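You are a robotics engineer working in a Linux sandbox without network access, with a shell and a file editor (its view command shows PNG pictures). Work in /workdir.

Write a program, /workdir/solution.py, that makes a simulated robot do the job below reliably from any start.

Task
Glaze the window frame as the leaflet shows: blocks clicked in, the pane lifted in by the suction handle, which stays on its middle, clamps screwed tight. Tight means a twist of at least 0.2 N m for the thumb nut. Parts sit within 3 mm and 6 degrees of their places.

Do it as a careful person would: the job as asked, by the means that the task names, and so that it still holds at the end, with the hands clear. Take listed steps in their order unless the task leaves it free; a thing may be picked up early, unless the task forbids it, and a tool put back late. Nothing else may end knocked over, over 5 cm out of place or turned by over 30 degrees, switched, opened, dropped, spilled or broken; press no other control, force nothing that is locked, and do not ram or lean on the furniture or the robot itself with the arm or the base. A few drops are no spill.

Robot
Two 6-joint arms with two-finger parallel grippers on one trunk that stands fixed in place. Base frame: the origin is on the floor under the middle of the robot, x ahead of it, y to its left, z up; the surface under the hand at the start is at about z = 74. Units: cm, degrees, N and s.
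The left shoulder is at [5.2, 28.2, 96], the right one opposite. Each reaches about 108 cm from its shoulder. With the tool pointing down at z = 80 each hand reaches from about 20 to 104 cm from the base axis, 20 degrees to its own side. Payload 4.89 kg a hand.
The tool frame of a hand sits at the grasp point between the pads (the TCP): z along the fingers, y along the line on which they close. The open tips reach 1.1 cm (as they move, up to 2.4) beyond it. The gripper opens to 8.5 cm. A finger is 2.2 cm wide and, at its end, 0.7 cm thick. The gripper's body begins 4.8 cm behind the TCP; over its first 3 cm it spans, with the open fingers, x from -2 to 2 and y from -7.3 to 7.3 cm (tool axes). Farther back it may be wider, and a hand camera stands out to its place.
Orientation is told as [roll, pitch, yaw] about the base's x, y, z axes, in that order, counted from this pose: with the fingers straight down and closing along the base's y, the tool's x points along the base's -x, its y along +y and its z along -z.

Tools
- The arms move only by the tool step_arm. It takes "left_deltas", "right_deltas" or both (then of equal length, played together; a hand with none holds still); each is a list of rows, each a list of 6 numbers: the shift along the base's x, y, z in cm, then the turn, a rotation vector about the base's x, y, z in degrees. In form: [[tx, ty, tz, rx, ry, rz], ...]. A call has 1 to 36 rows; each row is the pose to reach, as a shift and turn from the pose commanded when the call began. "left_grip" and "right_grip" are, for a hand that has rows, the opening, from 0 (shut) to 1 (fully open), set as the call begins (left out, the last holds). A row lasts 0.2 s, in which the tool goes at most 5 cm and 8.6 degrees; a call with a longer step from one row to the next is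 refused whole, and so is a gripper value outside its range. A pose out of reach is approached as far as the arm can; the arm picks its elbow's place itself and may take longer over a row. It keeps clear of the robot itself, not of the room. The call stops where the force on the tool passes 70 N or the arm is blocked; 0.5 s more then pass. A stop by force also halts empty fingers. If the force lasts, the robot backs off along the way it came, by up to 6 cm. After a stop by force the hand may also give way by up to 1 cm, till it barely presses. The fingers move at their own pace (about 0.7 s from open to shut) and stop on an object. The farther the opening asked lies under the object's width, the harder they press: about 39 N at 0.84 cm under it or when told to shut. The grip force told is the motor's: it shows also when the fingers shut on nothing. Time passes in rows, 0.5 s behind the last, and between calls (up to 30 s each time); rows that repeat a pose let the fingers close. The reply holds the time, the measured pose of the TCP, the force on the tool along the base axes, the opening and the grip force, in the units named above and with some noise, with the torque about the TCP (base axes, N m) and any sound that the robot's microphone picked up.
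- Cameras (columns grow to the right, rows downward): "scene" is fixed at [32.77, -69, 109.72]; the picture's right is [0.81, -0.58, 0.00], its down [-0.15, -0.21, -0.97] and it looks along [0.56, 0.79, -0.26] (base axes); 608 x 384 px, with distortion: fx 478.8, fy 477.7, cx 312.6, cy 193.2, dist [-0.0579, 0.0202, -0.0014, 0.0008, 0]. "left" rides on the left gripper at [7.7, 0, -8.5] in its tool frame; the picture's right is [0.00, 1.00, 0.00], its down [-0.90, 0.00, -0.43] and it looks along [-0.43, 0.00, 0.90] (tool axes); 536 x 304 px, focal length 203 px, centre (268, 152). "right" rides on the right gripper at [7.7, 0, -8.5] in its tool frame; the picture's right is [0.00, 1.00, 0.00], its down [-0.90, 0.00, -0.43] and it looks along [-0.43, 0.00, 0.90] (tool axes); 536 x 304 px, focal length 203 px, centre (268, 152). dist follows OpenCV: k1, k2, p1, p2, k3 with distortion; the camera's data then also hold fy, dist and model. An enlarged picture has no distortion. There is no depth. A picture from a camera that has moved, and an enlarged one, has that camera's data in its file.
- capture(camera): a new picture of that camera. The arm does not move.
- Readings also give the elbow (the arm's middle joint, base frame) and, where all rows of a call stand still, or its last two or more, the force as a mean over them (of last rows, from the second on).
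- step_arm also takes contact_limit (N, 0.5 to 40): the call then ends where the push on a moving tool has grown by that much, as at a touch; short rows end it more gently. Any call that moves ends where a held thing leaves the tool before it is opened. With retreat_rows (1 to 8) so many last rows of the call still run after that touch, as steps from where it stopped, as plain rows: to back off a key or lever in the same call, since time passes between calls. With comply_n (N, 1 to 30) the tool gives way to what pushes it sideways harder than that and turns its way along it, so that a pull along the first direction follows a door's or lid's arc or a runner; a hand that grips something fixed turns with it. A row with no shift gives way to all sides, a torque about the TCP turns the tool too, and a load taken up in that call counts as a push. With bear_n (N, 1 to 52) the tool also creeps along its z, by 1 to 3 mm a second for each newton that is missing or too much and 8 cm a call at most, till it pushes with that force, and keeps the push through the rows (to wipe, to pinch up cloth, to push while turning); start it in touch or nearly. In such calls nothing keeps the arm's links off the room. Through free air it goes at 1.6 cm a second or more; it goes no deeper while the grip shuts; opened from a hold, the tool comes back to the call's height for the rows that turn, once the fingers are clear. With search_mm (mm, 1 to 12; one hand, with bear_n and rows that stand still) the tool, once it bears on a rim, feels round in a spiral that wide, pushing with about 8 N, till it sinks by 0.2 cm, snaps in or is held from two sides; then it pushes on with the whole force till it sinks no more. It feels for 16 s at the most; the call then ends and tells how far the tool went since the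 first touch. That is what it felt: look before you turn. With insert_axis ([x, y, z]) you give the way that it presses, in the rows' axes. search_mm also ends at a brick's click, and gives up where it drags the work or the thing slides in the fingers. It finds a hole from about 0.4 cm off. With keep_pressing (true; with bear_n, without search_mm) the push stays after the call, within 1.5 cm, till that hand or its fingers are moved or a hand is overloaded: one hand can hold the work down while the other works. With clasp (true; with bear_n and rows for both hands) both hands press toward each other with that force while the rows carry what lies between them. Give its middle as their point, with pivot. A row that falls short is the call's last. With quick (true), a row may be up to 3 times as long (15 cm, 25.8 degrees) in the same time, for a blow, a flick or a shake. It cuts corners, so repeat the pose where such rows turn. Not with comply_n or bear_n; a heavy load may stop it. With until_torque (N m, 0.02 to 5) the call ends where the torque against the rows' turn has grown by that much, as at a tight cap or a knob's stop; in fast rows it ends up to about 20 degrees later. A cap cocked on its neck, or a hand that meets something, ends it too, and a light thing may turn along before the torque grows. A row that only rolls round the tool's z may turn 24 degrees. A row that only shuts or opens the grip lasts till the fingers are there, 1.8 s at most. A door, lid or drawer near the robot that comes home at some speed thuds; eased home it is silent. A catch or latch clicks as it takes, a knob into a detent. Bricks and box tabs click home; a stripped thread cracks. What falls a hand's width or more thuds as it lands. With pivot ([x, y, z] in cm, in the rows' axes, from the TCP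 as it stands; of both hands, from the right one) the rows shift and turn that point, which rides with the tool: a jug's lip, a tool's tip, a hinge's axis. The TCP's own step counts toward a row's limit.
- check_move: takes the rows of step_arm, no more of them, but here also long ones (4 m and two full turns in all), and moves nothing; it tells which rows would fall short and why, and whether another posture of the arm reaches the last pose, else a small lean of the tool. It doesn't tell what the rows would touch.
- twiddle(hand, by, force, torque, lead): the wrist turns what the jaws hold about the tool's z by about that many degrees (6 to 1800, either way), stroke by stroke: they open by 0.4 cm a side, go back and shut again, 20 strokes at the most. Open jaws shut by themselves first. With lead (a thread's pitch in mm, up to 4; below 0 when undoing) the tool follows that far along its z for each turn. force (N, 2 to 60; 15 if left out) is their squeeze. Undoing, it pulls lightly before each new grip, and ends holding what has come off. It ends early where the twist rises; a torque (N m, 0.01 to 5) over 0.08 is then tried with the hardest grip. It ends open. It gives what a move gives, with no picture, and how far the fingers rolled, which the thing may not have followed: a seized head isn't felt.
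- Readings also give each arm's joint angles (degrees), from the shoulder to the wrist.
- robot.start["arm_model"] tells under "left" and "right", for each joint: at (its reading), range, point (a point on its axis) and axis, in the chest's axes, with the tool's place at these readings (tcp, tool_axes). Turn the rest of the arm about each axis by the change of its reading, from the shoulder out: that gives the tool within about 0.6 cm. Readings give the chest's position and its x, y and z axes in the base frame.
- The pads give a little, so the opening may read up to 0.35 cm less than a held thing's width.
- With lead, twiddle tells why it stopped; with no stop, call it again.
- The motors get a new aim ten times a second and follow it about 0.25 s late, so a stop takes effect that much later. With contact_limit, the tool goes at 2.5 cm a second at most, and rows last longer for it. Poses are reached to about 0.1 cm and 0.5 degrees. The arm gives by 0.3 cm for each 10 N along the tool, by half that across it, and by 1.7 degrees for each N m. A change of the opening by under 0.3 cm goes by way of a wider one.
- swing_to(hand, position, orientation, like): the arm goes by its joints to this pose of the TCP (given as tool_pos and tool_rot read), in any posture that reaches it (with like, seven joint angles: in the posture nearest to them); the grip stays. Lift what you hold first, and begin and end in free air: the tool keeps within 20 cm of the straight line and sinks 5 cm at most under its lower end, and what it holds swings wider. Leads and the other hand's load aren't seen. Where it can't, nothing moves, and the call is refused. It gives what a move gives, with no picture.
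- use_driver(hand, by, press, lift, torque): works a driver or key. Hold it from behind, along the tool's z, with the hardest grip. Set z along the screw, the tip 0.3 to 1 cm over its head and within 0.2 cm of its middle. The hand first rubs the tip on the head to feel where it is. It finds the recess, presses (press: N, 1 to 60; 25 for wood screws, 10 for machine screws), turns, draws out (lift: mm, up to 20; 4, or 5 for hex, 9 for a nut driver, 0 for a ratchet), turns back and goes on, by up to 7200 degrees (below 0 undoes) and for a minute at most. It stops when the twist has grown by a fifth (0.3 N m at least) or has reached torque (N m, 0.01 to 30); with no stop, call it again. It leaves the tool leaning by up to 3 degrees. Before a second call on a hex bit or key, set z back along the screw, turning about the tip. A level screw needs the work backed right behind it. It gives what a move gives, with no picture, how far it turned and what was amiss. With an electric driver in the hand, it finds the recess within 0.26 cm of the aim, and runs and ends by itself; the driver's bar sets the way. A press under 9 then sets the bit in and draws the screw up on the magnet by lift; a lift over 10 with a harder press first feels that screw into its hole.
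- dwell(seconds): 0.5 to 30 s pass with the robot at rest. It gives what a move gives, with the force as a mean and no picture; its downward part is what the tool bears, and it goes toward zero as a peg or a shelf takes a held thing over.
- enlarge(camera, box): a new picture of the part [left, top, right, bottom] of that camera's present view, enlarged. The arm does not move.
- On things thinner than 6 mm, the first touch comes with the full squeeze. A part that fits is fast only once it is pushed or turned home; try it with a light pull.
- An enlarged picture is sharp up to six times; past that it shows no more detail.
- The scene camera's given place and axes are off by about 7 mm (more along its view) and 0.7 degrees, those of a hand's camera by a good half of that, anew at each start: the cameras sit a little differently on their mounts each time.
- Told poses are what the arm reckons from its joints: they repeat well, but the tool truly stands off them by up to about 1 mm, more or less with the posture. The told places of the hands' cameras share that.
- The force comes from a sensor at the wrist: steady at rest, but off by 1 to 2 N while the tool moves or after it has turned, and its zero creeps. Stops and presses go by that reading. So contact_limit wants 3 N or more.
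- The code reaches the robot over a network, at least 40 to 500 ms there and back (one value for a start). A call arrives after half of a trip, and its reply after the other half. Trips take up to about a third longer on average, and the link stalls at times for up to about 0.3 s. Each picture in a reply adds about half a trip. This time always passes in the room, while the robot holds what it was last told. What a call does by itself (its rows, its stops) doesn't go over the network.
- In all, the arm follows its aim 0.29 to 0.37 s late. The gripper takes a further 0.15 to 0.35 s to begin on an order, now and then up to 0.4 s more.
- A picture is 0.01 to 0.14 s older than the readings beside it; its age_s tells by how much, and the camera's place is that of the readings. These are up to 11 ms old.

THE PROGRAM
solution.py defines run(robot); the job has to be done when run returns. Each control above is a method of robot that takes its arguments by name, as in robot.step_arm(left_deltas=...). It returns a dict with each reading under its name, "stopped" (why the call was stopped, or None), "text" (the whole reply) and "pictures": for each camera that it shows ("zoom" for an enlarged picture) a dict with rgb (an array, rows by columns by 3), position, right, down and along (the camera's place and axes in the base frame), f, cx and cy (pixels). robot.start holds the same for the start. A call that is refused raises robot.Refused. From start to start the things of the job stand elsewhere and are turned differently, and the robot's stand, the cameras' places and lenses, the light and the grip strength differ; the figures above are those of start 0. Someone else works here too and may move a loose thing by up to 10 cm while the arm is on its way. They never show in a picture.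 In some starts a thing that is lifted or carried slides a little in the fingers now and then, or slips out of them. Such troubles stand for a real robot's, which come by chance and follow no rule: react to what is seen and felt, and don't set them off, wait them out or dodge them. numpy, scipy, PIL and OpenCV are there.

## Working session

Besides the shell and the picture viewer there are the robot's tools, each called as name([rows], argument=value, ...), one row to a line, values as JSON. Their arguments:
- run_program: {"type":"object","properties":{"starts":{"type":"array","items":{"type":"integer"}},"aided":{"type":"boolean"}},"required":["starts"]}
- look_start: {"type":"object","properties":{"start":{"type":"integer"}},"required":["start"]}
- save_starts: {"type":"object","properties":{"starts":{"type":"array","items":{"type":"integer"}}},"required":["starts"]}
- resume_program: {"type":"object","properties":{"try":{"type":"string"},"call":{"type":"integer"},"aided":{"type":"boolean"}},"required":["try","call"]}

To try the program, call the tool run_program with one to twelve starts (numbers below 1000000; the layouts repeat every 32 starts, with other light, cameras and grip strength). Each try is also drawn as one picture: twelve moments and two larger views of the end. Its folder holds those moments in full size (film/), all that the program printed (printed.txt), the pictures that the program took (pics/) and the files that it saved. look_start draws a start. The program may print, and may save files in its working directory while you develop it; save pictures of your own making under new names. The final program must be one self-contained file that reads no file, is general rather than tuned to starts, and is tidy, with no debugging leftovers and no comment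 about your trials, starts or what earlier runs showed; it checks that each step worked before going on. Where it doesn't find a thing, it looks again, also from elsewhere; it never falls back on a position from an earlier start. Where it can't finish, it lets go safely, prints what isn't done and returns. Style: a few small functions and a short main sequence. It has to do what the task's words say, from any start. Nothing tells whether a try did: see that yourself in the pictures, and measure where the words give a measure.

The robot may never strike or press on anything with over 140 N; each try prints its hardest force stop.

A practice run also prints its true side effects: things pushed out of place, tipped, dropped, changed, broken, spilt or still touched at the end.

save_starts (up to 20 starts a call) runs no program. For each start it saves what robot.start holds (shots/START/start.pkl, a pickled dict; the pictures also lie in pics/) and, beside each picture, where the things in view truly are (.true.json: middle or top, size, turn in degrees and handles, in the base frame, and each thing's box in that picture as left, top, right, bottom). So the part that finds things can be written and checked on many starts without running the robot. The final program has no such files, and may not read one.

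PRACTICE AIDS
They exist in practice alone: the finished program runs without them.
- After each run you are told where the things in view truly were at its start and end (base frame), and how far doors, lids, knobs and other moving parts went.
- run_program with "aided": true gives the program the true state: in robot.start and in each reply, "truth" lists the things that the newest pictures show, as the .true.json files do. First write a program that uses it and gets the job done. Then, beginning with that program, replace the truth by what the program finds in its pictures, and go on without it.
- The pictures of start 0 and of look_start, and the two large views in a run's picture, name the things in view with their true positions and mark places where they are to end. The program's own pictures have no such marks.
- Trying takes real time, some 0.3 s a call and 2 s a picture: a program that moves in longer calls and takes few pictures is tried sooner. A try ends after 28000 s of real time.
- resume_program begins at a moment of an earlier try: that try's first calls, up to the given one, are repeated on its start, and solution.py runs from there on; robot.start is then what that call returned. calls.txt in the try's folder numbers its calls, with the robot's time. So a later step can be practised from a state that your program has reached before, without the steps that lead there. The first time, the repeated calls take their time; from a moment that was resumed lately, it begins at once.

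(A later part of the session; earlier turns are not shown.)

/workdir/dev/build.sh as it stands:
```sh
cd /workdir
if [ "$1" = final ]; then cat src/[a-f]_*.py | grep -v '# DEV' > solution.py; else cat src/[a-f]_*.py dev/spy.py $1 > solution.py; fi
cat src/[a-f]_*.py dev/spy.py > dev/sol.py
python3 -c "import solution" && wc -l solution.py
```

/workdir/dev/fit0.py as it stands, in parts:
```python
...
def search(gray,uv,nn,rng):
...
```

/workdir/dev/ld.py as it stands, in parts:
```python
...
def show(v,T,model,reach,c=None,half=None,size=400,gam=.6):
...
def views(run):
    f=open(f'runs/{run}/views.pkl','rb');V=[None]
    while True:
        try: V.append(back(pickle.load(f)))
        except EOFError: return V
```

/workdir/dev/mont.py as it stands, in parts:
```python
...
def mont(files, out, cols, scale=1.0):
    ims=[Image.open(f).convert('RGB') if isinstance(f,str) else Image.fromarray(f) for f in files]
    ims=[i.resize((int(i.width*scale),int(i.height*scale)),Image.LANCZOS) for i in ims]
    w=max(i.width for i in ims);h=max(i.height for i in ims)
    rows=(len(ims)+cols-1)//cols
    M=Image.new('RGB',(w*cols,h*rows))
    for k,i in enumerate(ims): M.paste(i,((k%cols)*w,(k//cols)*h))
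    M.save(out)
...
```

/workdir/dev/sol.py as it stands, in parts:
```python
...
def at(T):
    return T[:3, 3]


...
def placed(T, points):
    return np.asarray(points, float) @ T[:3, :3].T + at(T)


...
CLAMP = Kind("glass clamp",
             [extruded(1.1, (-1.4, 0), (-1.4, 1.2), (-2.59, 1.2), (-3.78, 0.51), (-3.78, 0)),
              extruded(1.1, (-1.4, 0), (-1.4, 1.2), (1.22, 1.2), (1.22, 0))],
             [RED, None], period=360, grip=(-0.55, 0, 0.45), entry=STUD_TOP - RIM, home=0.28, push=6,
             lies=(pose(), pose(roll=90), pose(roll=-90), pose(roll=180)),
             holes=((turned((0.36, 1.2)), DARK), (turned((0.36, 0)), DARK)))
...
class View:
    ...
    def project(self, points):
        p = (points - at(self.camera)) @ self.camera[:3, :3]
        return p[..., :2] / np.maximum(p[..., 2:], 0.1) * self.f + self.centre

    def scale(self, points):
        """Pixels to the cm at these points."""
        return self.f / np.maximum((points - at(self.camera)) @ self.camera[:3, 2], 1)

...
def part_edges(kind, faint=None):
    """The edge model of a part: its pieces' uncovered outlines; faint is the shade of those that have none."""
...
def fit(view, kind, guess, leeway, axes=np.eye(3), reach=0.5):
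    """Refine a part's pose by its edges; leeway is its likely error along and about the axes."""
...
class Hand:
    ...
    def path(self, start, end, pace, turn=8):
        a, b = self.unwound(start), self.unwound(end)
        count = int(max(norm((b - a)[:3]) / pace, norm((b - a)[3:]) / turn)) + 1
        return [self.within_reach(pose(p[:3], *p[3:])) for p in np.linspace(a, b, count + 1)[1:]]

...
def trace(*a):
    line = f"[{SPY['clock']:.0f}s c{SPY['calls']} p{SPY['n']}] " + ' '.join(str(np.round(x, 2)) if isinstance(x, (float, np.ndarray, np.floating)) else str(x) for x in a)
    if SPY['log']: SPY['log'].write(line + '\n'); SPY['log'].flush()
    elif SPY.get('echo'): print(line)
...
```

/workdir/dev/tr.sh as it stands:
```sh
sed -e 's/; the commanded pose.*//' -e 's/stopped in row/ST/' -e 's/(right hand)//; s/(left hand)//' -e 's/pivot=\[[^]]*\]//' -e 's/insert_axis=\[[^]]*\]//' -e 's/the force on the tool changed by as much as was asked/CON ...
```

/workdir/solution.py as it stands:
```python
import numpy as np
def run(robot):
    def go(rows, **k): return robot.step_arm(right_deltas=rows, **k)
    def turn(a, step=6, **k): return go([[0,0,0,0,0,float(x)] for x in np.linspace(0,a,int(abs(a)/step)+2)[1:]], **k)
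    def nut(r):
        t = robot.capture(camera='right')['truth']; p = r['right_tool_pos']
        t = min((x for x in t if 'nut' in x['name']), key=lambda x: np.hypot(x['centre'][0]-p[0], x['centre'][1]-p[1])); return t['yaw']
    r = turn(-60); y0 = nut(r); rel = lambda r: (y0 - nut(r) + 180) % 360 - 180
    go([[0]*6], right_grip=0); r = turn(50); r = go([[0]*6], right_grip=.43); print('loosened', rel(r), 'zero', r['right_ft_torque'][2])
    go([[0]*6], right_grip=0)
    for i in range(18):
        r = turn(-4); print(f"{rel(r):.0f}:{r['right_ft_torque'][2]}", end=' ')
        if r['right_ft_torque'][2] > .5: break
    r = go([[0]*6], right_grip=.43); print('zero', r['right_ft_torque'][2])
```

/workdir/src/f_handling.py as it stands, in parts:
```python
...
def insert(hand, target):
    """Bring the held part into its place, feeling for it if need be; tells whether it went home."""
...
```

```bash
cd /workdir && cat src/e_planning.py src/f_handling.py
```

```text
HOVER = 3.5  # how far over its grip the hand stops to look
STAGES = [(-11, -23), (-18.5, 0), (-11, -30), (-18.5, 8), (-4, -25), (-18.5, -8), (-11, -37), (-18, -16)]


@dataclass
class Grip:
    hand: Hand
    part: Part
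    hold: np.ndarray  # the hand's pose in the part's axes
    width: float
    cost: float

    def works(self, relief, T, play=1.1):
        """Whether the hand can hold the part so at this pose, and open there by some play."""
        H = T @ self.hold
        return (self.hand.reaches(raised(H, HOVER))
                and relief.gap(self.hand.points(H, self.width + play)) > 0.05)

    def sees(self, relief):
        """Whether nothing hides the part from the hand that hovers over it."""
        eye = placed(raised(self.part.pose @ self.hold, HOVER), CAMERA)
        return relief.gap(np.linspace(self.part.middle, eye, 30)[3:]) > 0


def grips(bench, relief, part, fitting):
    """The ways to pick a part up as it lies, the least leaning first."""
    kind, found = part.kind, []
    lie = max(kind.lies, key=lambda T: T[2, :3] @ part.pose[2, :3])
    if fitting and tilt(lie) > 1:
        return found
    corners = placed(lie, kind.pieces[0] if fitting or kind is HANDLE else kind.corners)
    low, high = corners.min(0), corners.max(0)
    spot = kind.grip if fitting else np.r_[(low + high)[:2] / 2, low[2] + 0.2]
    step = 15 if kind is NUT and abs(lie[2, 2]) > 0.9 else 180 if fitting else 90
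    most = 20 if kind is BLOCK else 30
    leans, slides = (range(-most, most + 1, 5), [0]) if fitting else (range(-45, 46, 15), (0, 1, -1))
    for hand, yaw, lean, slide in product(bench.hands, range(0, 360, step), leans, slides):
        length, width, _ = np.ptp(corners @ pose(yaw=yaw)[:3, :3], axis=0)
        forward = 1.1 * np.tan(np.radians(lean)) * fitting
        tips = (slide * max(0.7, length / 2 - 0.7), 0, (1.1 - abs(forward)) * abs(np.sin(np.radians(lean))))
        hold = inv(lie) @ pose(spot, yaw) @ pose(tips, 0, lean) @ pose((-forward, 0, tip_reach(width)))
        stretch, _, roll, _ = hand.arm(part.pose @ hold)
        cost = abs(lean) + 20 * abs(slide) + abs(roll) / 60 + stretch / 10 + bench.mishaps ** 2 * random()
        grip = Grip(hand, part, hold, width, cost)
        if grip.works(relief, part.pose, 1.5):
            found.append(grip)
    return sorted(found, key=lambda grip: (not grip.sees(relief), grip.cost))


def fitting_plan(bench, relief, part, goal):
    """A grip that takes the part straight to its place, and its pose there; or None."""
    turns = (0, -30, -60, -90) if part.kind is NUT else (0,)
    for grip in grips(bench, relief, part, True):
        targets = [goal @ pose(yaw=yaw) for yaw in range(0, 360, max(part.kind.period, 10))]
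        for target in sorted(targets, key=lambda T: abs(grip.hand.arm(T @ grip.hold)[2] + 2 * turns[-1])):
            if all(grip.works(relief, target @ pose(yaw=turn)) for turn in turns):
                return grip, target
    return None


def free_spots(bench, part):
    """Where the part can be laid down, beside the frame or before it."""
    spots = placed(bench.frame, [(x, y, TABLE) for x, y in STAGES])
    others = [other.middle for other in bench.parts if other is not part]
    return sorted(spots, key=lambda spot: -min([7] + [norm((p - spot)[:2]) for p in others]))[:3]


def staging_plan(bench, relief, part, goal, detour=True):
    """A grip that takes the part to where it is handier or nearer upright, and its pose there; or None."""
    kind, choices = part.kind, grips(bench, relief, part, False)
    lies = [lie for lie in kind.lies if tilt(lie) < tilt(part.pose) + (45 if detour else -45)]
    for lie, spot, yaw in product(lies, free_spots(bench, part), range(90, 450, 30)):
        staged = Part(kind, resting(kind, spot, spot[2], pose(yaw=yaw) @ lie))
        grip = next((grip for grip in choices if grip.works(relief, raised(staged.pose, 0.3))), None)
        if grip and (fitting_plan(bench, relief, staged, goal) or staging_plan(bench, relief, staged, goal, False)):
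            return grip, staged.pose
    return None


def raking_plan(bench, relief, part, goal):
    """A press of the shut fingertips that drags the part out of a tight spot, and its pose then; or None."""
    corners = placed(part.pose, part.kind.corners) - part.middle
    for share, distance, way in product((0, 0.5, 1), (1, 2, 3.5, 5), range(0, 360, 45)):
        ahead = pose(yaw=way)[:3, 0]
        target = nudge(part.pose, ahead * distance)
        tips = part.middle + ahead * share * (max(corners @ ahead) + 0.4) + (0, 0, corners[:, 2].max())
        if relief.gap(placed(target, part.kind.corners)) < -0.3:
            continue
        for lean, hand, yaw in product((0, -15, -30), bench.hands, (0, 45, -45, 90, -90)):
            hold = inv(part.pose) @ pose(tips, yaw, lean) @ pose((1.1 * (lean < 0), 0, tip_reach(0)))
            grip = Grip(hand, part, hold, 0, 0)
            if grip.sees(relief) and grip.works(relief, part.pose, 0) and grip.works(relief, target, 0):
                if staging_plan(bench, relief, Part(part.kind, nudge(target, -0.4 * ahead)), goal):
                    return grip, target
                break
    return None


def plan(bench, kind, goal):
    """The first sort of plan that there is for this step, its best grip and the pose that it aims at."""
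    parts = [part for part in bench.loose(kind) if norm(part.middle - at(goal)) < 5] or bench.loose(kind)
    for planner in (fitting_plan,) if kind is PANE else (fitting_plan, staging_plan, raking_plan):
        plans = [planner(bench, bench.relief(0.2, [part]), part, goal) for part in parts]
        if any(plans):
            return planner, *min(filter(None, plans), key=lambda pair: pair[0].cost)
    raise Retry(f"no {kind.name} is within reach")


# ---------------------------------------------------------------- handling

TIGHT, TWIST, FIRM = 0.21, 0.25, 0.37  # N m: what a nut has to bear, is run down with and is finished with


def aligned(kind, T, like):
    """Of the poses that look the same as T, the one nearest to another."""
    offset = angles(inv(T) @ like)[0]
    return T @ pose(yaw=offset - wrap(offset, kind.period))


def sight_pane(bench, hand):
    """Bring the pane's pose up to date, from over it."""
    pane, view = bench.loose(GLASS)[0], hand.look()
    fits = [fit(view, GLASS, pane.pose, (reach, reach, 0.15, 0, 0, 4), reach=reach) for reach in (0.7, 1.5, 4)]
    T, share = max(fits, key=lambda pair: pair[1])
    trace("pane", at(T), angles(T), share)  # DEV
    if share < 0.45:
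        raise Retry("the pane is not where it was")
    if T[2, 3] > bench.stand[2, 3] + 0.6:
        raise Stuck("the suction handle has stuck to the pane before it was set on its middle")
    pane.pose = T
    return T


def approach(bench, grip):
    """Go over the part and look at it again; tells whether the grip still suits it."""
    hand, part, kind = grip.hand, grip.part, grip.part.kind
    bench.travel(hand, raised(part.pose @ grip.hold, HOVER), opening=grip.width + 1.5)
    seen = inspect(bench, hand, kind, part.middle, part)
    if seen is None:
        raise Retry(f"the {kind.name} is not where it was")
    before, part.pose = part.pose, aligned(kind, seen, part.pose)
    trace("hover", change(before, part.pose))  # DEV
    return norm(change(before, part.pose)[:3]) < 0.8 and norm(change(before, part.pose)[3:]) < 12


def rake(grip, target):
    hand, part = grip.hand, grip.part
    hand.stay(opening=0)
    if hand.move(raised(part.pose @ grip.hold, -1), pace=0.3, contact_limit=4):
        hand.move(nudge(hand.aim, at(target) - at(part.pose)), pace=0.3, bear_n=4)
        part.pose = target
    hand.move(raised(hand.pose, HOVER))


def pick(grip):
    hand, part = grip.hand, grip.part
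    over = raised(part.pose @ grip.hold, HOVER - 0.3)
    if hand.move(over, over, part.pose @ grip.hold, contact_limit=8):
        raise Retry(f"the fingers met something on their way to the {part.kind.name}")
    hand.stay(opening=0)
    if abs(hand.width - grip.width) > 0.35:
        raise Retry(f"the fingers did not get hold of the {part.kind.name}")
    hand.part, hand.held = part, inv(grip.hold)
    if hand.move(raised(hand.aim, 2), pace=0.6):  # straight up, as the suction cup may cling to the table
        raise Retry(f"the {part.kind.name} did not come up")


def check_load(hand):
    """Measure how the part now sits in the fingers."""
    kind, guess = hand.part.kind, hand.pose @ hand.held
    view = hand.look(placed(guess, kind.middle), kind.span)
    T, share = fit(view, kind, guess, (0.3, 0.1, 0.3, 0.5, 3, 0.5), hand.pose[:3, :3])
    trace("load", change(hand.held, inv(hand.pose) @ T), share)  # DEV
    trace_truth("load", kind, T)  # DEV
    if share < 0.3:
        raise Retry(f"the {kind.name} is not seen in the fingers")
    if kind is PANE: trace("glass", agreement(view, T, part_edges(GLASS)))  # DEV
    if kind is PANE and agreement(view, T, part_edges(GLASS)) < 0.2:
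        raise Retry("the pane has not come with the handle")
    hand.held = inv(hand.pose) @ T


def height_over(hand, target):
    return (hand.pose @ hand.held - target)[2, 3]


def set_down(bench, hand, target):
    bench.travel(hand, raised(target, 1.2) @ inv(hand.held))
    hand.part.pose = target
    hand.move(raised(target, -0.6) @ inv(hand.held), pace=0.3, contact_limit=hand.part.kind.push)
    hand.release()


def press(hand, target):
    """Lower the held part till it bears; tells whether it is home."""
    kind = hand.part.kind
    hand.move(raised(hand.aim, -height_over(hand, target) - 0.8), pace=0.15, contact_limit=kind.push)
    trace("press", kind.name, change(target, hand.pose @ hand.held))  # DEV
    if not hand.part:
        raise Retry(f"the {kind.name} slipped out of the fingers")
    return height_over(hand, target) < kind.home


def insert(hand, target):
    """Bring the held part into its place, feeling for it if need be; tells whether it went home."""
    kind, hand.sounds = hand.part.kind, ""
    hand.move(raised(target, kind.entry + 0.5) @ inv(hand.held), pace=0.4)
    if hand.part and press(hand, target):
        return True
    if hand.part:
        hand.stay(3, bear_n=kind.push, search_mm=4, insert_axis=[0, 0, -1])
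    return hand.part and press(hand, target)


def click_in(hand):
    """Push the block under the hand with the shut fingertips, unless or until it is heard to be fast."""
    over = hand.aim
    for force in (12, 16, 20, 25, 30):
        if hand.sounds.rfind("snap") > hand.sounds.rfind("pop"):
            return
        hand.stay(opening=0)
        hand.move(raised(over, -2.3))
        hand.move(raised(over, -4), pace=0.15, contact_limit=force)
        hand.move(over)
    raise Retry("the setting block did not click")


def screw(bench, hand, target):
    """Run the held nut down in strokes till it bears the twist twice running, then give it a firm last one."""
    grip, relief = Grip(hand, hand.part, inv(hand.held), hand.width, 0), bench.relief(0.2, [hand.part])
    arc = next((turn for turn in range(64, 240, 8) if not grip.works(relief, target @ pose(yaw=-turn - 8))), 240)
    seat, hand.part = nudge(target, change(target, hand.pose @ hand.held)[:3] * (1, 1, 0)), None

    def holding(turn, total):
        height = max(NUT_START - NUT_SEAT - total / 360 * THREAD_PITCH, 0)
        return raised(seat, height) @ pose(yaw=-turn) @ grip.hold

    total, drift, tight = 0, 0, 0
    while total < 10 * 360:
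        zero, limit = hand.twist, FIRM if tight == 2 else float(TWIST + np.clip(drift, -0.04, 0.12))
        turns = range(0, 60, 3) if tight else range(0, arc + 1, 8)
        stopped = hand.step([holding(turn, total + turn) for turn in turns], until_torque=limit)
        turn = hand.unwound(holding(0, 0))[3] - hand.unwound(hand.pose)[3]
        hand.stay(opening=grip.width + 1.1)
        if tight == 2 or SPY.get("short") and total > 400:  # DEV
            trace("screwed", total, arc, turn, stopped is not None)  # DEV
            return True  # DEV
        if tight == 2:
            return True
        total, drift = total + max(turn, 30), hand.twist - zero  # the sensor's zero shifts as the wrist turns
        tight = tight + 1 if "torque" in str(stopped) and limit - drift > TIGHT else 0
        if stopped: trace("stroke", turn, limit, limit - drift)  # DEV
        hand.step([holding(back, total) for back in (*np.arange(turn, 0, -16), 0)], quick=True)
        hand.aim = hand.pose
        hand.step([holding(0, total)] * 4, opening=0)
        if abs(hand.width - grip.width) > 0.35:
            raise Retry("the nut came off its stud")
    return False


def sits_right(hand, part, target):
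    """Whether the part is seen at its place; if it is seen beside it, that is noted as its pose."""
    kind = part.kind
    view = hand.look(placed(target, kind.middle), kind.span)
    part.pose, share = fit(view, SUNK_BLOCK if kind is BLOCK else kind, target, SNUG)
    off = change(target, part.pose)
    trace("sits", kind.name, off, share, "free", change(target, fit(view, kind, target, (0.2, 0.2, 0.2, 2, 2, 4))[0]))  # DEV
    trace_truth("final", kind, target)  # DEV
    if share < 0.3:
        raise Retry(f"the {kind.name} is not seen at its place")
    return norm(off[:3]) < 0.3 and abs(wrap(off[5], kind.period)) < 4


def place(bench, hand, target):
    part, kind = hand.part, hand.part.kind
    for _ in range(3):
        bench.travel(hand, raised(target, kind.entry + 1.2) @ inv(hand.held))
        if kind is HANDLE:
            target = aligned(HANDLE, sight_pane(bench, hand), target)
        check_load(hand)
        if insert(hand, target):
            break
    else:
        raise Retry(f"the {kind.name} did not go home")
    if kind is NUT and not screw(bench, hand, target):
        bench.faults.append("a nut did not come tight")
    hand.release()
    if kind is BLOCK:
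        click_in(hand)
    part.fitted = sits_right(hand, part, target) or kind in (BLOCK, HANDLE, NUT)
    if kind is HANDLE:  # from now on, handle and glass are one part
        bench.parts.remove(part)
        bench.loose(GLASS)[0].kind = PANE
        bench.counts.update({HANDLE: 0, PANE: 1})


def free_hand(bench, hand):
    """Lay back what is still held, or let go and rise."""
    if hand.part:
        set_down(bench, hand, hand.part.pose)
    elif hand.pose[2, 3] < NOMINAL_TABLE + 20:
        hand.release()


def persist(bench, step, *arguments):
    """Take a step till it tells that it is done; after a mishap, the parts have to be found anew."""
    bench.mishaps = 0
    for _ in range(16):
        try:
            if bench.stale:
                for hand in bench.hands:
                    free_hand(bench, hand)
            if step(bench, *arguments):
                return
        except Retry as mishap:
            print(f"Beginning this step anew: {mishap}")
            trace("RETRY", mishap)  # DEV
            bench.stale, bench.mishaps = True, bench.mishaps + 1
    raise Stuck("a step failed time and again")


def fit_part(bench, kind, site):
    """Bring a part of this kind to its site, or else nearer; tells whether it is fitted."""
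    if bench.stale or not bench.loose(kind):
        survey(bench, kind)
    goal = bench.loose(GLASS)[0].pose if kind is HANDLE else bench.frame @ site
    planner, grip, target = plan(bench, kind, goal)
    trace("PLAN", kind.name, grip.hand.side, at(grip.part.pose), angles(grip.part.pose @ grip.hold), at(target), angles(target @ grip.hold), planner.__name__, 'tilts', tilt(grip.part.pose), tilt(target))  # DEV
    if not approach(bench, grip):
        return False
    if planner is raking_plan:
        rake(grip, target)
    else:
        pick(grip)
        (place if planner is fitting_plan else set_down)(bench, grip.hand, target)
    return grip.part.fitted


# ---------------------------------------------------------------- the job

def run(robot):
    robot = Spy(robot)  # DEV
    bench = Bench(robot)
    steps = [(BLOCK, pocket) for pocket in POCKETS]
    steps += [(HANDLE, None), (PANE, raised(PANE_MIDDLE, RIM))]
    steps += [(CLAMP, raised(stud, RIM)) for stud in STUDS]
    steps += [(NUT, raised(stud, NUT_SEAT)) for stud in STUDS]
    try:
        overview(bench)
        for hand in bench.hands:
            persist(bench, gauge, hand)
        while steps:
            persist(bench, fit_part, *steps[0])
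            steps.pop(0)
        print("All parts are fitted.", *bench.faults, sep=" But ")
    except (Stuck, robot.Refused) as trouble:
        print(f"Stopped: {trouble}. Not fitted: {', '.join(kind.name for kind, _ in steps)}.")
    for hand in bench.hands if bench.parts else ():
        with suppress(Retry, robot.Refused):
            free_hand(bench, hand)
        with suppress(Retry, robot.Refused):
            hand.release()
            bench.park(hand)
    robot.done(bench)  # DEV
```

```bash
cd /workdir && sh dev/build.sh final; wc -l solution.py; ls runs | tail -30; for r in 105 130 132 138; do echo == $r; sh dev/tr.sh 025_start$r | grep -E "PLAN|load|press|RETRY|sits" | grep -B14 -A3 "RETRY.*did not go home" | cut -c1-190; done
```

```text
1163 solution.py
1163 solution.py
019_start103
019_start104
019_start105
019_start107
019_start109
019_start110
019_start96
019_start97
019_start98
019_start99
020_start99
021_start99
022_start107
023_start102
024_start99
025_start105
025_start128
025_start130
025_start132
025_start134
025_start136
025_start138
025_start140
025_start141
025_start142
025_start143
025_start99
026_start141
027_start105
028_start138
== 105
[290s c162 p55] PLAN glass clamp right [100.89 -37.74  74.01] [ -2.09 -15.     0.  ] [62.01  2.65 74.01] [180. -15.   0.] staging_plan tilts 0.0 0.0
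[313s c171 p56] PLAN glass clamp left [62.01  2.65 74.01] [-90.  -0.   0.] [70.81 -4.93 79.11] [ 0.03 -0.    0.  ] fitting_plan tilts 0.0 0.0
[332s c179 p58] load [-0.06  0.04  0.23  0.07  0.75 -0.1 ] 0.88
[332s c179 p58]   TRUTH load glass clamp est-true [-0.18 -0.03  0.19] dyaw -0.2 tilt est/true 0.65 0 [72.2,-4.9,83.0]
[336s c181 p58] press glass clamp [ 0.03  0.04  2.31 -0.03 -0.05  0.27]
[342s c183 p58] press glass clamp [-0.11 -0.02  0.31  0.06  0.75  0.07]
[344s c185 p59] load [-0.04 -0.    0.06 -0.02  0.15 -0.05] 0.94
[344s c185 p59]   TRUTH load glass clamp est-true [-0.24  0.06  0.23] dyaw 0.15 tilt est/true 0.3 1 [72.3,-5.0,82.8]
[347s c187 p59] press glass clamp [-0.01  0.    2.37  0.15 -0.1   0.12]
[353s c189 p59] press glass clamp [-0.15  0.01  0.35 -0.05  0.8   0.02]
[355s c191 p60] load [-0.03 -0.03  0.   -0.1  -0.16 -0.04] 0.91
[355s c191 p60]   TRUTH load glass clamp est-true [-0.23 -0.05  0.22] dyaw 0.0 tilt est/true 0.36 1 [72.3,-4.9,82.8]
[358s c193 p60] press glass clamp [-0.01 -0.02  2.39  0.35 -0.16 -0.02]
[365s c195 p60] press glass clamp [-0.28 -0.1   0.37  0.25  0.24 -0.12]
[365s c195 p60] RETRY the glass clamp did not go home
[380s c207 p66] PLAN glass clamp left [61.93  2.58 74.01] [-89.54  -0.     0.  ] [70.81 -4.93 79.11] [ 0.03 -0.    0.  ] fitting_plan tilts 0.0 0.0
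[401s c215 p68] load [-0.06 -0.01  0.18  0.08  0.43  0.03] 0.89
[401s c215 p68]   TRUTH load glass clamp est-true [-0.15 -0.03  0.2 ] dyaw -0.17 tilt est/true 0.43 0 [72.2,-4.9,82.9]
== 130
[269s c142 p50] sits glass clamp [ 0.01  0.03  0.    0.    0.   -0.1 ] 0.96 free [-0.04  0.02  0.05 -0.13  0.04 -0.17]
[269s c142 p50] PLAN glass clamp right [ 89.27 -33.51  74.  ] [-36.94  15.     0.  ] [95.25 -3.03 79.1 ] [179.98  15.     0.  ] fitting_plan tilts 0.0 0.0
[288s c149 p52] load [-0.24 -0.04  0.26 -0.    0.75 -0.11] 0.95
[288s c149 p52]   TRUTH load glass clamp est-true [ 0.26 -0.    0.27] dyaw -0.21 tilt est/true 1.2 0 [93.9,-3.0,83.0]
[292s c151 p52] press glass clamp [-0.02  0.06  2.36  0.12  0.35  0.33]
[299s c153 p52] press glass clamp [0.14 0.05 0.36 0.03 0.25 0.31]
[301s c155 p53] load [-0.08 -0.01  0.13 -0.15  0.64 -0.2 ] 0.9
[301s c155 p53]   TRUTH load glass clamp est-true [0.33 0.04 0.39] dyaw -0.34 tilt est/true 0.79 1 [93.7,-3.0,82.7]
[304s c157 p53] press glass clamp [ 0.   -0.06  2.51  0.12  0.21  0.02]
[311s c159 p53] press glass clamp [ 0.19 -0.02  0.47  0.32 -0.39  0.07]
[313s c161 p54] load [-0.08  0.01  0.07 -0.09  0.59 -0.24] 0.85
[313s c161 p54]   TRUTH load glass clamp est-true [0.34 0.01 0.46] dyaw -1.08 tilt est/true 0.58 1 [93.7,-3.1,82.6]
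[316s c163 p54] press glass clamp [-0.    0.05  2.62  0.36 -0.28 -0.07]
[326s c165 p54] press glass clamp [ 0.24 -0.03  0.57  0.36 -0.28 -0.07]
[326s c165 p54] RETRY the glass clamp did not go home
[347s c180 p63] PLAN glass clamp right [ 89.54 -33.64  74.  ] [-36.17  15.     0.  ] [95.25 -3.03 79.1 ] [179.98  15.     0.  ] fitting_plan tilts 0.0 0.0
[368s c187 p65] load [-0.28 -0.03  0.22  0.02  0.27 -0.29] 0.95
[368s c187 p65]   TRUTH load glass clamp est-true [ 0.19 -0.04  0.14] dyaw -0.39 tilt est/true 0.27 0 [94.0,-3.0,83.1]
[375s c189 p65] press glass clamp [ 0.08  0.02  0.32  0.05 -0.27  0.13]
[381s c191 p65] press glass clamp [0.18 0.04 0.3  0.05 0.23 0.23]
[383s c193 p66] load [-0.17 -0.    0.21 -0.07  1.41 -0.23] 0.95
[383s c193 p66]   TRUTH load glass clamp est-true [0.29 0.01 0.4 ] dyaw -0.01 tilt est/true 1.18 1 [93.8,-3.0,82.8]
[386s c195 p66] press glass clamp [-0.   -0.01  2.51  0.09 -0.38  0.  ]
[394s c197 p66] press glass clamp [ 0.17 -0.03  0.56  0.09 -0.58  0.  ]
[396s c199 p67] load [-0.11  0.    0.14 -0.05  0.7  -0.23] 0.87
[396s c199 p67]   TRUTH load glass clamp est-true [ 0.37 -0.02  0.48] dyaw -0.24 tilt est/true 0.59 2 [93.7,-3.0,82.6]
[399s c201 p67] press glass clamp [ 0.02  0.01  2.69  0.09 -0.39 -0.23]
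[408s c203 p67] press glass clamp [ 0.26  0.02  0.68  0.19 -0.48 -0.2 ]
[408s c203 p67] RETRY the glass clamp did not go home
[430s c218 p76] PLAN glass clamp right [ 90.01 -33.79  74.  ] [-35.64  15.     0.  ] [95.25 -3.03 79.1 ] [179.98  15.     0.  ] fitting_plan tilts 0.0 0.0
[450s c225 p78] load [-0.24 -0.06  0.17 -0.04  0.6  -0.15] 0.92
[450s c225 p78]   TRUTH load glass clamp est-true [0.21 0.01 0.2 ] dyaw -0.11 tilt est/true 0.63 0 [94.0,-3.0,83.0]
== 132
[334s c168 p57] sits glass clamp [ 0.03  0.06  0.    0.    0.   -0.53] 0.81 free [-0.04  0.05  0.08  0.19 -0.23 -0.38]
[334s c168 p57] PLAN glass clamp right [ 90.8  -20.7   74.08] [-33.43  -0.     0.  ] [70.78 -5.08 79.18] [-0.02 -0.    0.  ] fitting_plan tilts 0.0 0.0
[350s c175 p59] load [-0.12  0.02  0.23  0.03  0.76 -0.07] 0.94
[350s c175 p59]   TRUTH load glass clamp est-true [-0.26 -0.13  0.24] dyaw -0.27 tilt est/true 0.66 0 [72.2,-4.9,83.0]
[353s c177 p59] press glass clamp [-0.03 -0.02  2.26 -0.27  0.26 -0.25]
[361s c179 p59] press glass clamp [-0.24 -0.04  0.29  0.13  0.36 -0.25]
[364s c181 p60] load [-0.02 -0.    0.06 -0.1   0.24  0.08] 0.97
[364s c181 p60]   TRUTH load glass clamp est-true [-0.2  -0.06  0.29] dyaw -0.2 tilt est/true 0.33 1 [72.3,-5.0,82.8]
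[367s c183 p60] press glass clamp [-0.01 -0.02  2.35  0.23 -0.    0.44]
[375s c185 p60] press glass clamp [-0.29 -0.08  0.35  0.13  0.1   0.43]
[378s c187 p61] load [-0.03  0.06  0.01  0.03  0.05  0.16] 0.97
[378s c187 p61]   TRUTH load glass clamp est-true [-0.25 -0.04  0.27] dyaw 0.07 tilt est/true 0.15 1 [72.3,-5.0,82.8]
[381s c189 p61] press glass clamp [ 0.01  0.05  2.34 -0.15 -0.26  0.09]
[389s c191 p61] press glass clamp [-0.23  0.09  0.36  0.06  0.24  0.09]
[389s c191 p61] RETRY the glass clamp did not go home
[408s c204 p68] PLAN glass clamp right [ 90.91 -20.81  74.08] [-33.27  -0.     0.  ] [70.78 -5.08 79.18] [-0.02 -0.    0.  ] fitting_plan tilts 0.0 0.0
[426s c211 p70] load [-0.11  0.03  0.13 -0.03  0.49 -0.25] 0.97
[426s c211 p70]   TRUTH load glass clamp est-true [-0.21 -0.07  0.19] dyaw -0.05 tilt est/true 0.79 0 [72.1,-5.0,83.0]
== 138
[271s c153 p54] sits glass clamp [-0.07  0.01  0.    0.    0.    0.12] 0.8 free [ 0.09  0.01  0.24 -0.42  0.15  0.31]
[271s c153 p54] PLAN glass clamp right [ 94.89 -19.82  74.1 ] [-36.34  -0.     0.  ] [70.91  5.57 79.2 ] [179.89  -0.     0.  ] fitting_plan tilts 0.0 0.0
[290s c160 p56] load [-0.25 -0.03  0.28  0.12  3.42  0.14] 1.0
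[290s c160 p56]   TRUTH load glass clamp est-true [0.17 0.   0.19] dyaw -0.24 tilt est/true 2.94 3 [72.2,5.6,83.3]
[296s c162 p56] press glass clamp [ 0.03 -0.01  0.41 -0.12 -0.32  0.35]
[304s c164 p56] press glass clamp [-0.05 -0.05  0.39  0.18 -0.62  0.24]
[306s c166 p57] load [-0.05 -0.01  0.02  0.15  0.26 -0.05] 0.96
[306s c166 p57]   TRUTH load glass clamp est-true [ 0.13 -0.01  0.15] dyaw 0.09 tilt est/true 0.11 0 [72.1,5.6,83.0]
[311s c168 p57] press glass clamp [ 0.   -0.03  0.42 -0.07 -0.09 -0.3 ]
[318s c170 p57] press glass clamp [ 0.06  0.06  0.44 -0.37  0.22 -0.98]
[320s c172 p58] load [ 0.05  0.02 -0.02  0.   -0.06  0.03] 0.97
[320s c172 p58]   TRUTH load glass clamp est-true [ 0.17 -0.02  0.16] dyaw 0.03 tilt est/true 0.08 0 [72.0,5.6,82.9]
[325s c174 p58] press glass clamp [-0.01  0.    0.39 -0.08 -0.12  0.13]
[333s c176 p58] press glass clamp [ 0.1  -0.04  0.42  0.22 -0.22  0.31]
[333s c176 p58] RETRY the glass clamp did not go home
[354s c191 p67] PLAN glass clamp right [ 95.15 -19.95  74.1 ] [-36.51  -0.     0.  ] [70.91  5.57 79.2 ] [179.89  -0.     0.  ] fitting_plan tilts 0.0 0.0
[360s c193 p68] PLAN glass clamp right [103.74 -33.56  74.1 ] [-17.6 -15.    0. ] [62.12 10.58 74.1 ] [ -0. -15.   0.] staging_plan tilts 0.0 0.0
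[386s c202 p69] PLAN glass clamp left [62.12 10.58 74.1 ] [-90.  -0.   0.] [70.91  5.57 79.2 ] [-0.11 -0.    0.  ] fitting_plan tilts 0.0 0.0
```

```bash
cd /workdir && cat dev/spy.py dev/build.sh dev/tr.sh dev/ld.py
```

```text
# DEV tail
import pickle, time, sys
np.set_printoptions(precision=2, suppress=True, linewidth=200, legacy='1.25')
SPY = {'truth': None, 'clock': 0, 'log': None, 'n': 0, 'calls': 0}
def trace(*a):
    line = f"[{SPY['clock']:.0f}s c{SPY['calls']} p{SPY['n']}] " + ' '.join(str(np.round(x, 2)) if isinstance(x, (float, np.ndarray, np.floating)) else str(x) for x in a)
    if SPY['log']: SPY['log'].write(line + '\n'); SPY['log'].flush()
    elif SPY.get('echo'): print(line)
STD = ('clock', 'left_', 'right_', 'chest', 'left joints', 'right joints')
def trace_reply(h, r):
    SPY['clock'] = r.get('clock', 0); s = h.side
    extra = ' | '.join(l for l in r.get('text', '').split('\n') if not l.startswith(STD))[:260]
    trace('  .', s[0], r[s + '_tool_pos'], r[s + '_tool_rot'], 'F', r[s + '_contact_force'], 'T', r[s + '_ft_torque'], 'w', r[s + '_width'], r[s + '_finger_force'], SPY.get('opts', ''), extra)
def trace_truth(tag, kind, T):
    L = [t for t in SPY['truth'] or [] if kind.name in t['name']]
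    if not L: return
    mid = placed(T, kind.middle) if kind is not PANE else placed(T @ inv(PANE_MIDDLE), (0, .3, -.2))
    t = min(L, key=lambda t: norm(t['centre'] - mid))
    dy = wrap(angles(T)[0] - t['yaw'] + {HANDLE: 0, PANE: 180}.get(kind, 90), kind.period)
    trace('  TRUTH', tag, kind.name, 'est-true', mid - t['centre'], 'dyaw', dy, 'tilt est/true', tilt(T), t['tilt'], t['centre'])
class Spy:
    def __init__(s, robot):
        s.r = robot; s.start = robot.start; s.Refused = robot.Refused
        SPY['log'] = open('trace.txt', 'w'); s.f = open('views.pkl', 'wb')
        old = Hand.view
        def view(h, pic):
            v = old(h, pic)
            pickle.dump(dict(v.__dict__, rgb=pic['rgb'], view=1, hand=h.pose, side=h.side, held=h.held, width=h.width, truth=SPY['truth']), s.f); s.f.flush()
            return v
        Hand.view = view
    def step_arm(s, **k):
        SPY['calls'] += 1
        SPY['opts'] = ' '.join(f'{a}={np.round(b, 2)}' if 'deltas' not in a else f'n={len(b)}' for a, b in k.items() if not isinstance(b, bool))
        return s.r.step_arm(**k)
    def pic(s, r):
        SPY['calls'] += 1; SPY['n'] += 1; SPY['truth'] = r.get('truth'); return r
    def capture(s, **k): return s.pic(s.r.capture(**k))
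    def enlarge(s, **k): return s.pic(s.r.enlarge(**k))
    def done(s, bench): print('clock', SPY['clock'], 'calls', SPY['calls'], 'pics', SPY['n'], 'cpu', round(time.process_time()))
def inject(robot, probs):
    """Practice only: let parts go at random moments of a carry."""
    rng = np.random.default_rng(int(abs(sum(robot.start['left_tool_pos']) * 1000)) + SEED)
    old = Hand.step
    def step(h, poses, opening=None, **o):
        if h.part and o == {'quick': False} and len(poses) > 5 and not getattr(inject, 'last', 0) and rng.random() < probs.get(h.part.kind.name, 0):
            k = int(rng.integers(1, len(poses) - 1)); name = h.part.kind.name
            s = old(h, poses[:k])
            if s: return s
            old(h, (poses[k:] + [poses[-1]] * 5)[:5], opening=h.width + 0.5)
            h.part = None; old(h, [h.aim], opening=0); trace('INJECT', name, k, len(poses), at(h.pose)); inject.last = 1
            return 'INJECTED: the held thing left the tool'
        if 'contact_limit' in o and h.part and o['contact_limit'] > 4: inject.last = 0
        return old(h, poses, opening, **o)
    Hand.step = step
SEED = 0
cd /workdir
if [ "$1" = final ]; then cat src/[a-f]_*.py | grep -v '# DEV' > solution.py; else cat src/[a-f]_*.py dev/spy.py $1 > solution.py; fi
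cat src/[a-f]_*.py dev/spy.py > dev/sol.py
python3 -c "import solution" && wc -l solution.py
sed -e 's/; the commanded pose.*//' -e 's/stopped in row/ST/' -e 's/(right hand)//; s/(left hand)//' -e 's/pivot=\[[^]]*\]//' -e 's/insert_axis=\[[^]]*\]//' -e 's/the force on the tool changed by as much as was asked/CONTACT/' -e 's/the [a-z]* tool went since the first touch/went/' -e 's/it sank and bears again, or is held from two sides/SANK/' -e 's/until_torque/ut/' -e 's/, /,/g' runs/$1/trace.txt
import sys;sys.path.insert(0,'.')
import pickle,time,glob,json
from sol import *
from mont import mont
np.set_printoptions(precision=3,suppress=True,linewidth=200,legacy='1.25')
def back(v):
    if isinstance(v,dict) and v.get('view'):
        o=View.__new__(View);o.__dict__.update(v);o.rgb=o.rgb.astype(np.float32);return o
    if isinstance(v,list): return [back(x) for x in v]
    return v
def load(run):
    return {k:back(v) for k,v in pickle.load(open(f'runs/{run}/data.pkl','rb')).items()}
def u8(v): return v.rgb.astype(np.uint8)
def show(v,T,model,reach,c=None,half=None,size=400,gam=.6):
    if c is None: c=v.project(at(T))
    if half is None: half=150
    k=size/2/half;im=cv2.warpAffine(v.rgb,np.array([[k,0,size/2-k*c[0]],[0,k,size/2-k*c[1]]]),(size,size),flags=cv2.INTER_CUBIC)
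    im=(255*(np.clip(im,0,255)/255.)**gam).astype(np.uint8)
    P=list(model(v,T))[0]
    for p in (v.project(placed(T,P))-c)*k+size/2: cv2.circle(im,tuple(p.round().astype(int)),1,(0,255,0),-1)
    for p in (match_edges(v,T,model,reach)[2]-c)*k+size/2: cv2.circle(im,tuple(p.round().astype(int)),1,(255,0,0),-1)
    return im
def truths(s):
    th={}
    for c in ('scene','left','right'):
        for t in json.load(open(f'shots/{s}/pics/000_{c}.true.json'))['things']:
            th[(t['name'],tuple(t['centre']))]=t
    return list(th.values())
def views(run):
    f=open(f'runs/{run}/views.pkl','rb');V=[None]
    while True:
        try: V.append(back(pickle.load(f)))
        except EOFError: return V
```

```bash
cd /workdir && cat > dev/t30.py <<'E'
import re,glob,numpy as np
np.set_printoptions(precision=2,suppress=True,linewidth=200)
D={}
for f in sorted(glob.glob('runs/025_*/trace.txt')+glob.glob('runs/019_*/trace.txt')):
    L=open(f).read().split('\n'); first=True
    for i,l in enumerate(L):
        if 'PLAN' in l: first=True
        if '] load [' in l and 'TRUTH load' in L[i+1]:
            ch=np.array(re.search(r'load \[(.*?)\]',l).group(1).split(),float)
            m=re.search(r'TRUTH load (.*) est-true \[(.*?)\]',L[i+1]); e=np.array(m.group(2).split(),float)
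            if first: D.setdefault(m.group(1),[]).append(np.r_[ch[[0,1,2,4]],np.hypot(*e[:2]),e[2]])
            first=False
for k,v in D.items():
    v=np.array(v);print(k,len(v));print(' chg x y z pitch | err xy z');print(np.percentile(v,[0,10,50,90,100],axis=0))
E
python3 dev/t30.py
cat > dev/t31.py <<'E'
import sys;sys.path.insert(0,'dev')
from ld import *
ims=[]
for run,n in (('025_start105',58),('025_start130',52),('025_start130',54),('025_start132',59),('025_start138',56),('025_start138',57)):
    v=views(run)[n];g=v.hand@v.held
    T,sh=fit(v,CLAMP,g,(0.3,0.1,0.3,0.5,3,0.5),v.hand[:3,:3])
    print(v.rgb.shape,v.f,v.scale(at(T)),sh)
    ims.append(show(v,T,part_edges(CLAMP),.15,c=v.project(placed(T,CLAMP.centre)),half=110,size=500))
mont(ims,3)
E
cat dev/mont.py; python3 dev/t31.py
```

```text
setting block 102
 chg x y z pitch | err xy z
[[-0.79 -0.09 -0.17 -0.85  0.   -0.19]
 [-0.1  -0.06 -0.07 -0.24  0.04 -0.08]
 [ 0.   -0.02  0.01  0.03  0.08  0.02]
 [ 0.07  0.02  0.07  0.27  0.14  0.14]
 [ 0.17  0.06  0.65  7.4   0.3   0.76]]
suction handle 23
 chg x y z pitch | err xy z
[[-0.11 -0.09 -0.54 -0.15  0.01 -0.11]
 [-0.08 -0.07 -0.09 -0.02  0.03 -0.08]
 [ 0.   -0.03 -0.01  0.46  0.07 -0.01]
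 [ 0.04  0.02  0.04  1.02  0.12  0.05]
 [ 0.16  0.09  0.11  1.8   0.15  0.07]]
pane 23
 chg x y z pitch | err xy z
[[-0.04 -0.08 -0.1  -0.93  0.01 -0.13]
 [-0.04 -0.05 -0.06 -0.56  0.04 -0.08]
 [ 0.01  0.01  0.02 -0.11  0.11  0.02]
 [ 0.07  0.05  0.07  0.27  0.2   0.08]
 [ 0.17  0.07  0.1   0.86  0.3   0.12]]
glass clamp 97
 chg x y z pitch | err xy z
[[-0.28 -0.09 -0.25 -1.48  0.02 -0.25]
 [-0.15 -0.06 -0.09 -0.77  0.06 -0.11]
 [-0.03 -0.03  0.04 -0.05  0.12  0.06]
 [ 0.1   0.03  0.17  0.68  0.22  0.19]
 [ 0.16  0.07  0.28  4.27  0.33  0.27]]
thumb nut 92
 chg x y z pitch | err xy z
[[-0.16 -0.11 -0.13 -1.87  0.01 -0.22]
 [-0.09 -0.07 -0.07 -0.88  0.04 -0.11]
 [ 0.01 -0.02 -0.01 -0.26  0.08 -0.01]
 [ 0.11  0.03  0.05  0.63  0.16  0.05]
 [ 0.15  0.05  0.28  1.53  0.31  0.13]]
import sys, numpy as np
from PIL import Image
def mont(files, out, cols, scale=1.0):
    ims=[Image.open(f).convert('RGB') if isinstance(f,str) else Image.fromarray(f) for f in files]
    ims=[i.resize((int(i.width*scale),int(i.height*scale)),Image.LANCZOS) for i in ims]
    w=max(i.width for i in ims);h=max(i.height for i in ims)
    rows=(len(ims)+cols-1)//cols
    M=Image.new('RGB',(w*cols,h*rows))
    for k,i in enumerate(ims): M.paste(i,((k%cols)*w,(k//cols)*h))
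    M.save(out)
if __name__=='__main__':
    mont(sys.argv[4:],sys.argv[1],int(sys.argv[2]),float(sys.argv[3]))
(304, 536, 3) 458.1 34.27913167932923 0.8823529411764706
(304, 536, 3) 468.0 33.60579813495413 0.95
(304, 536, 3) 454.4 33.24856959770255 0.85
(304, 536, 3) 460.1 34.3694414770827 0.9411764705882353
(304, 536, 3) 417.8 31.94203367302835 1.0
(304, 536, 3) 403.9 30.891809994009535 0.9550561797752809Traceback (most recent call last):
  File "/workdir/dev/t31.py", line 9, in <module>
    mont(ims,3)
    ~~~~^^^^^^^
TypeError: mont() missing 1 required positional argument: 'cols'
```

```bash
cd /workdir && sed -i "s/mont(ims,3)/mont(ims,'tmp\/m.png',3)/" dev/t31.py && python3 dev/t31.py
```

```text
(304, 536, 3) 458.1 34.27913167932923 0.8823529411764706
(304, 536, 3) 468.0 33.60579813495413 0.95
(304, 536, 3) 454.4 33.24856959770255 0.85
(304, 536, 3) 460.1 34.3694414770827 0.9411764705882353
(304, 536, 3) 417.8 31.94203367302835 1.0
(304, 536, 3) 403.9 30.891809994009535 0.9550561797752809
```

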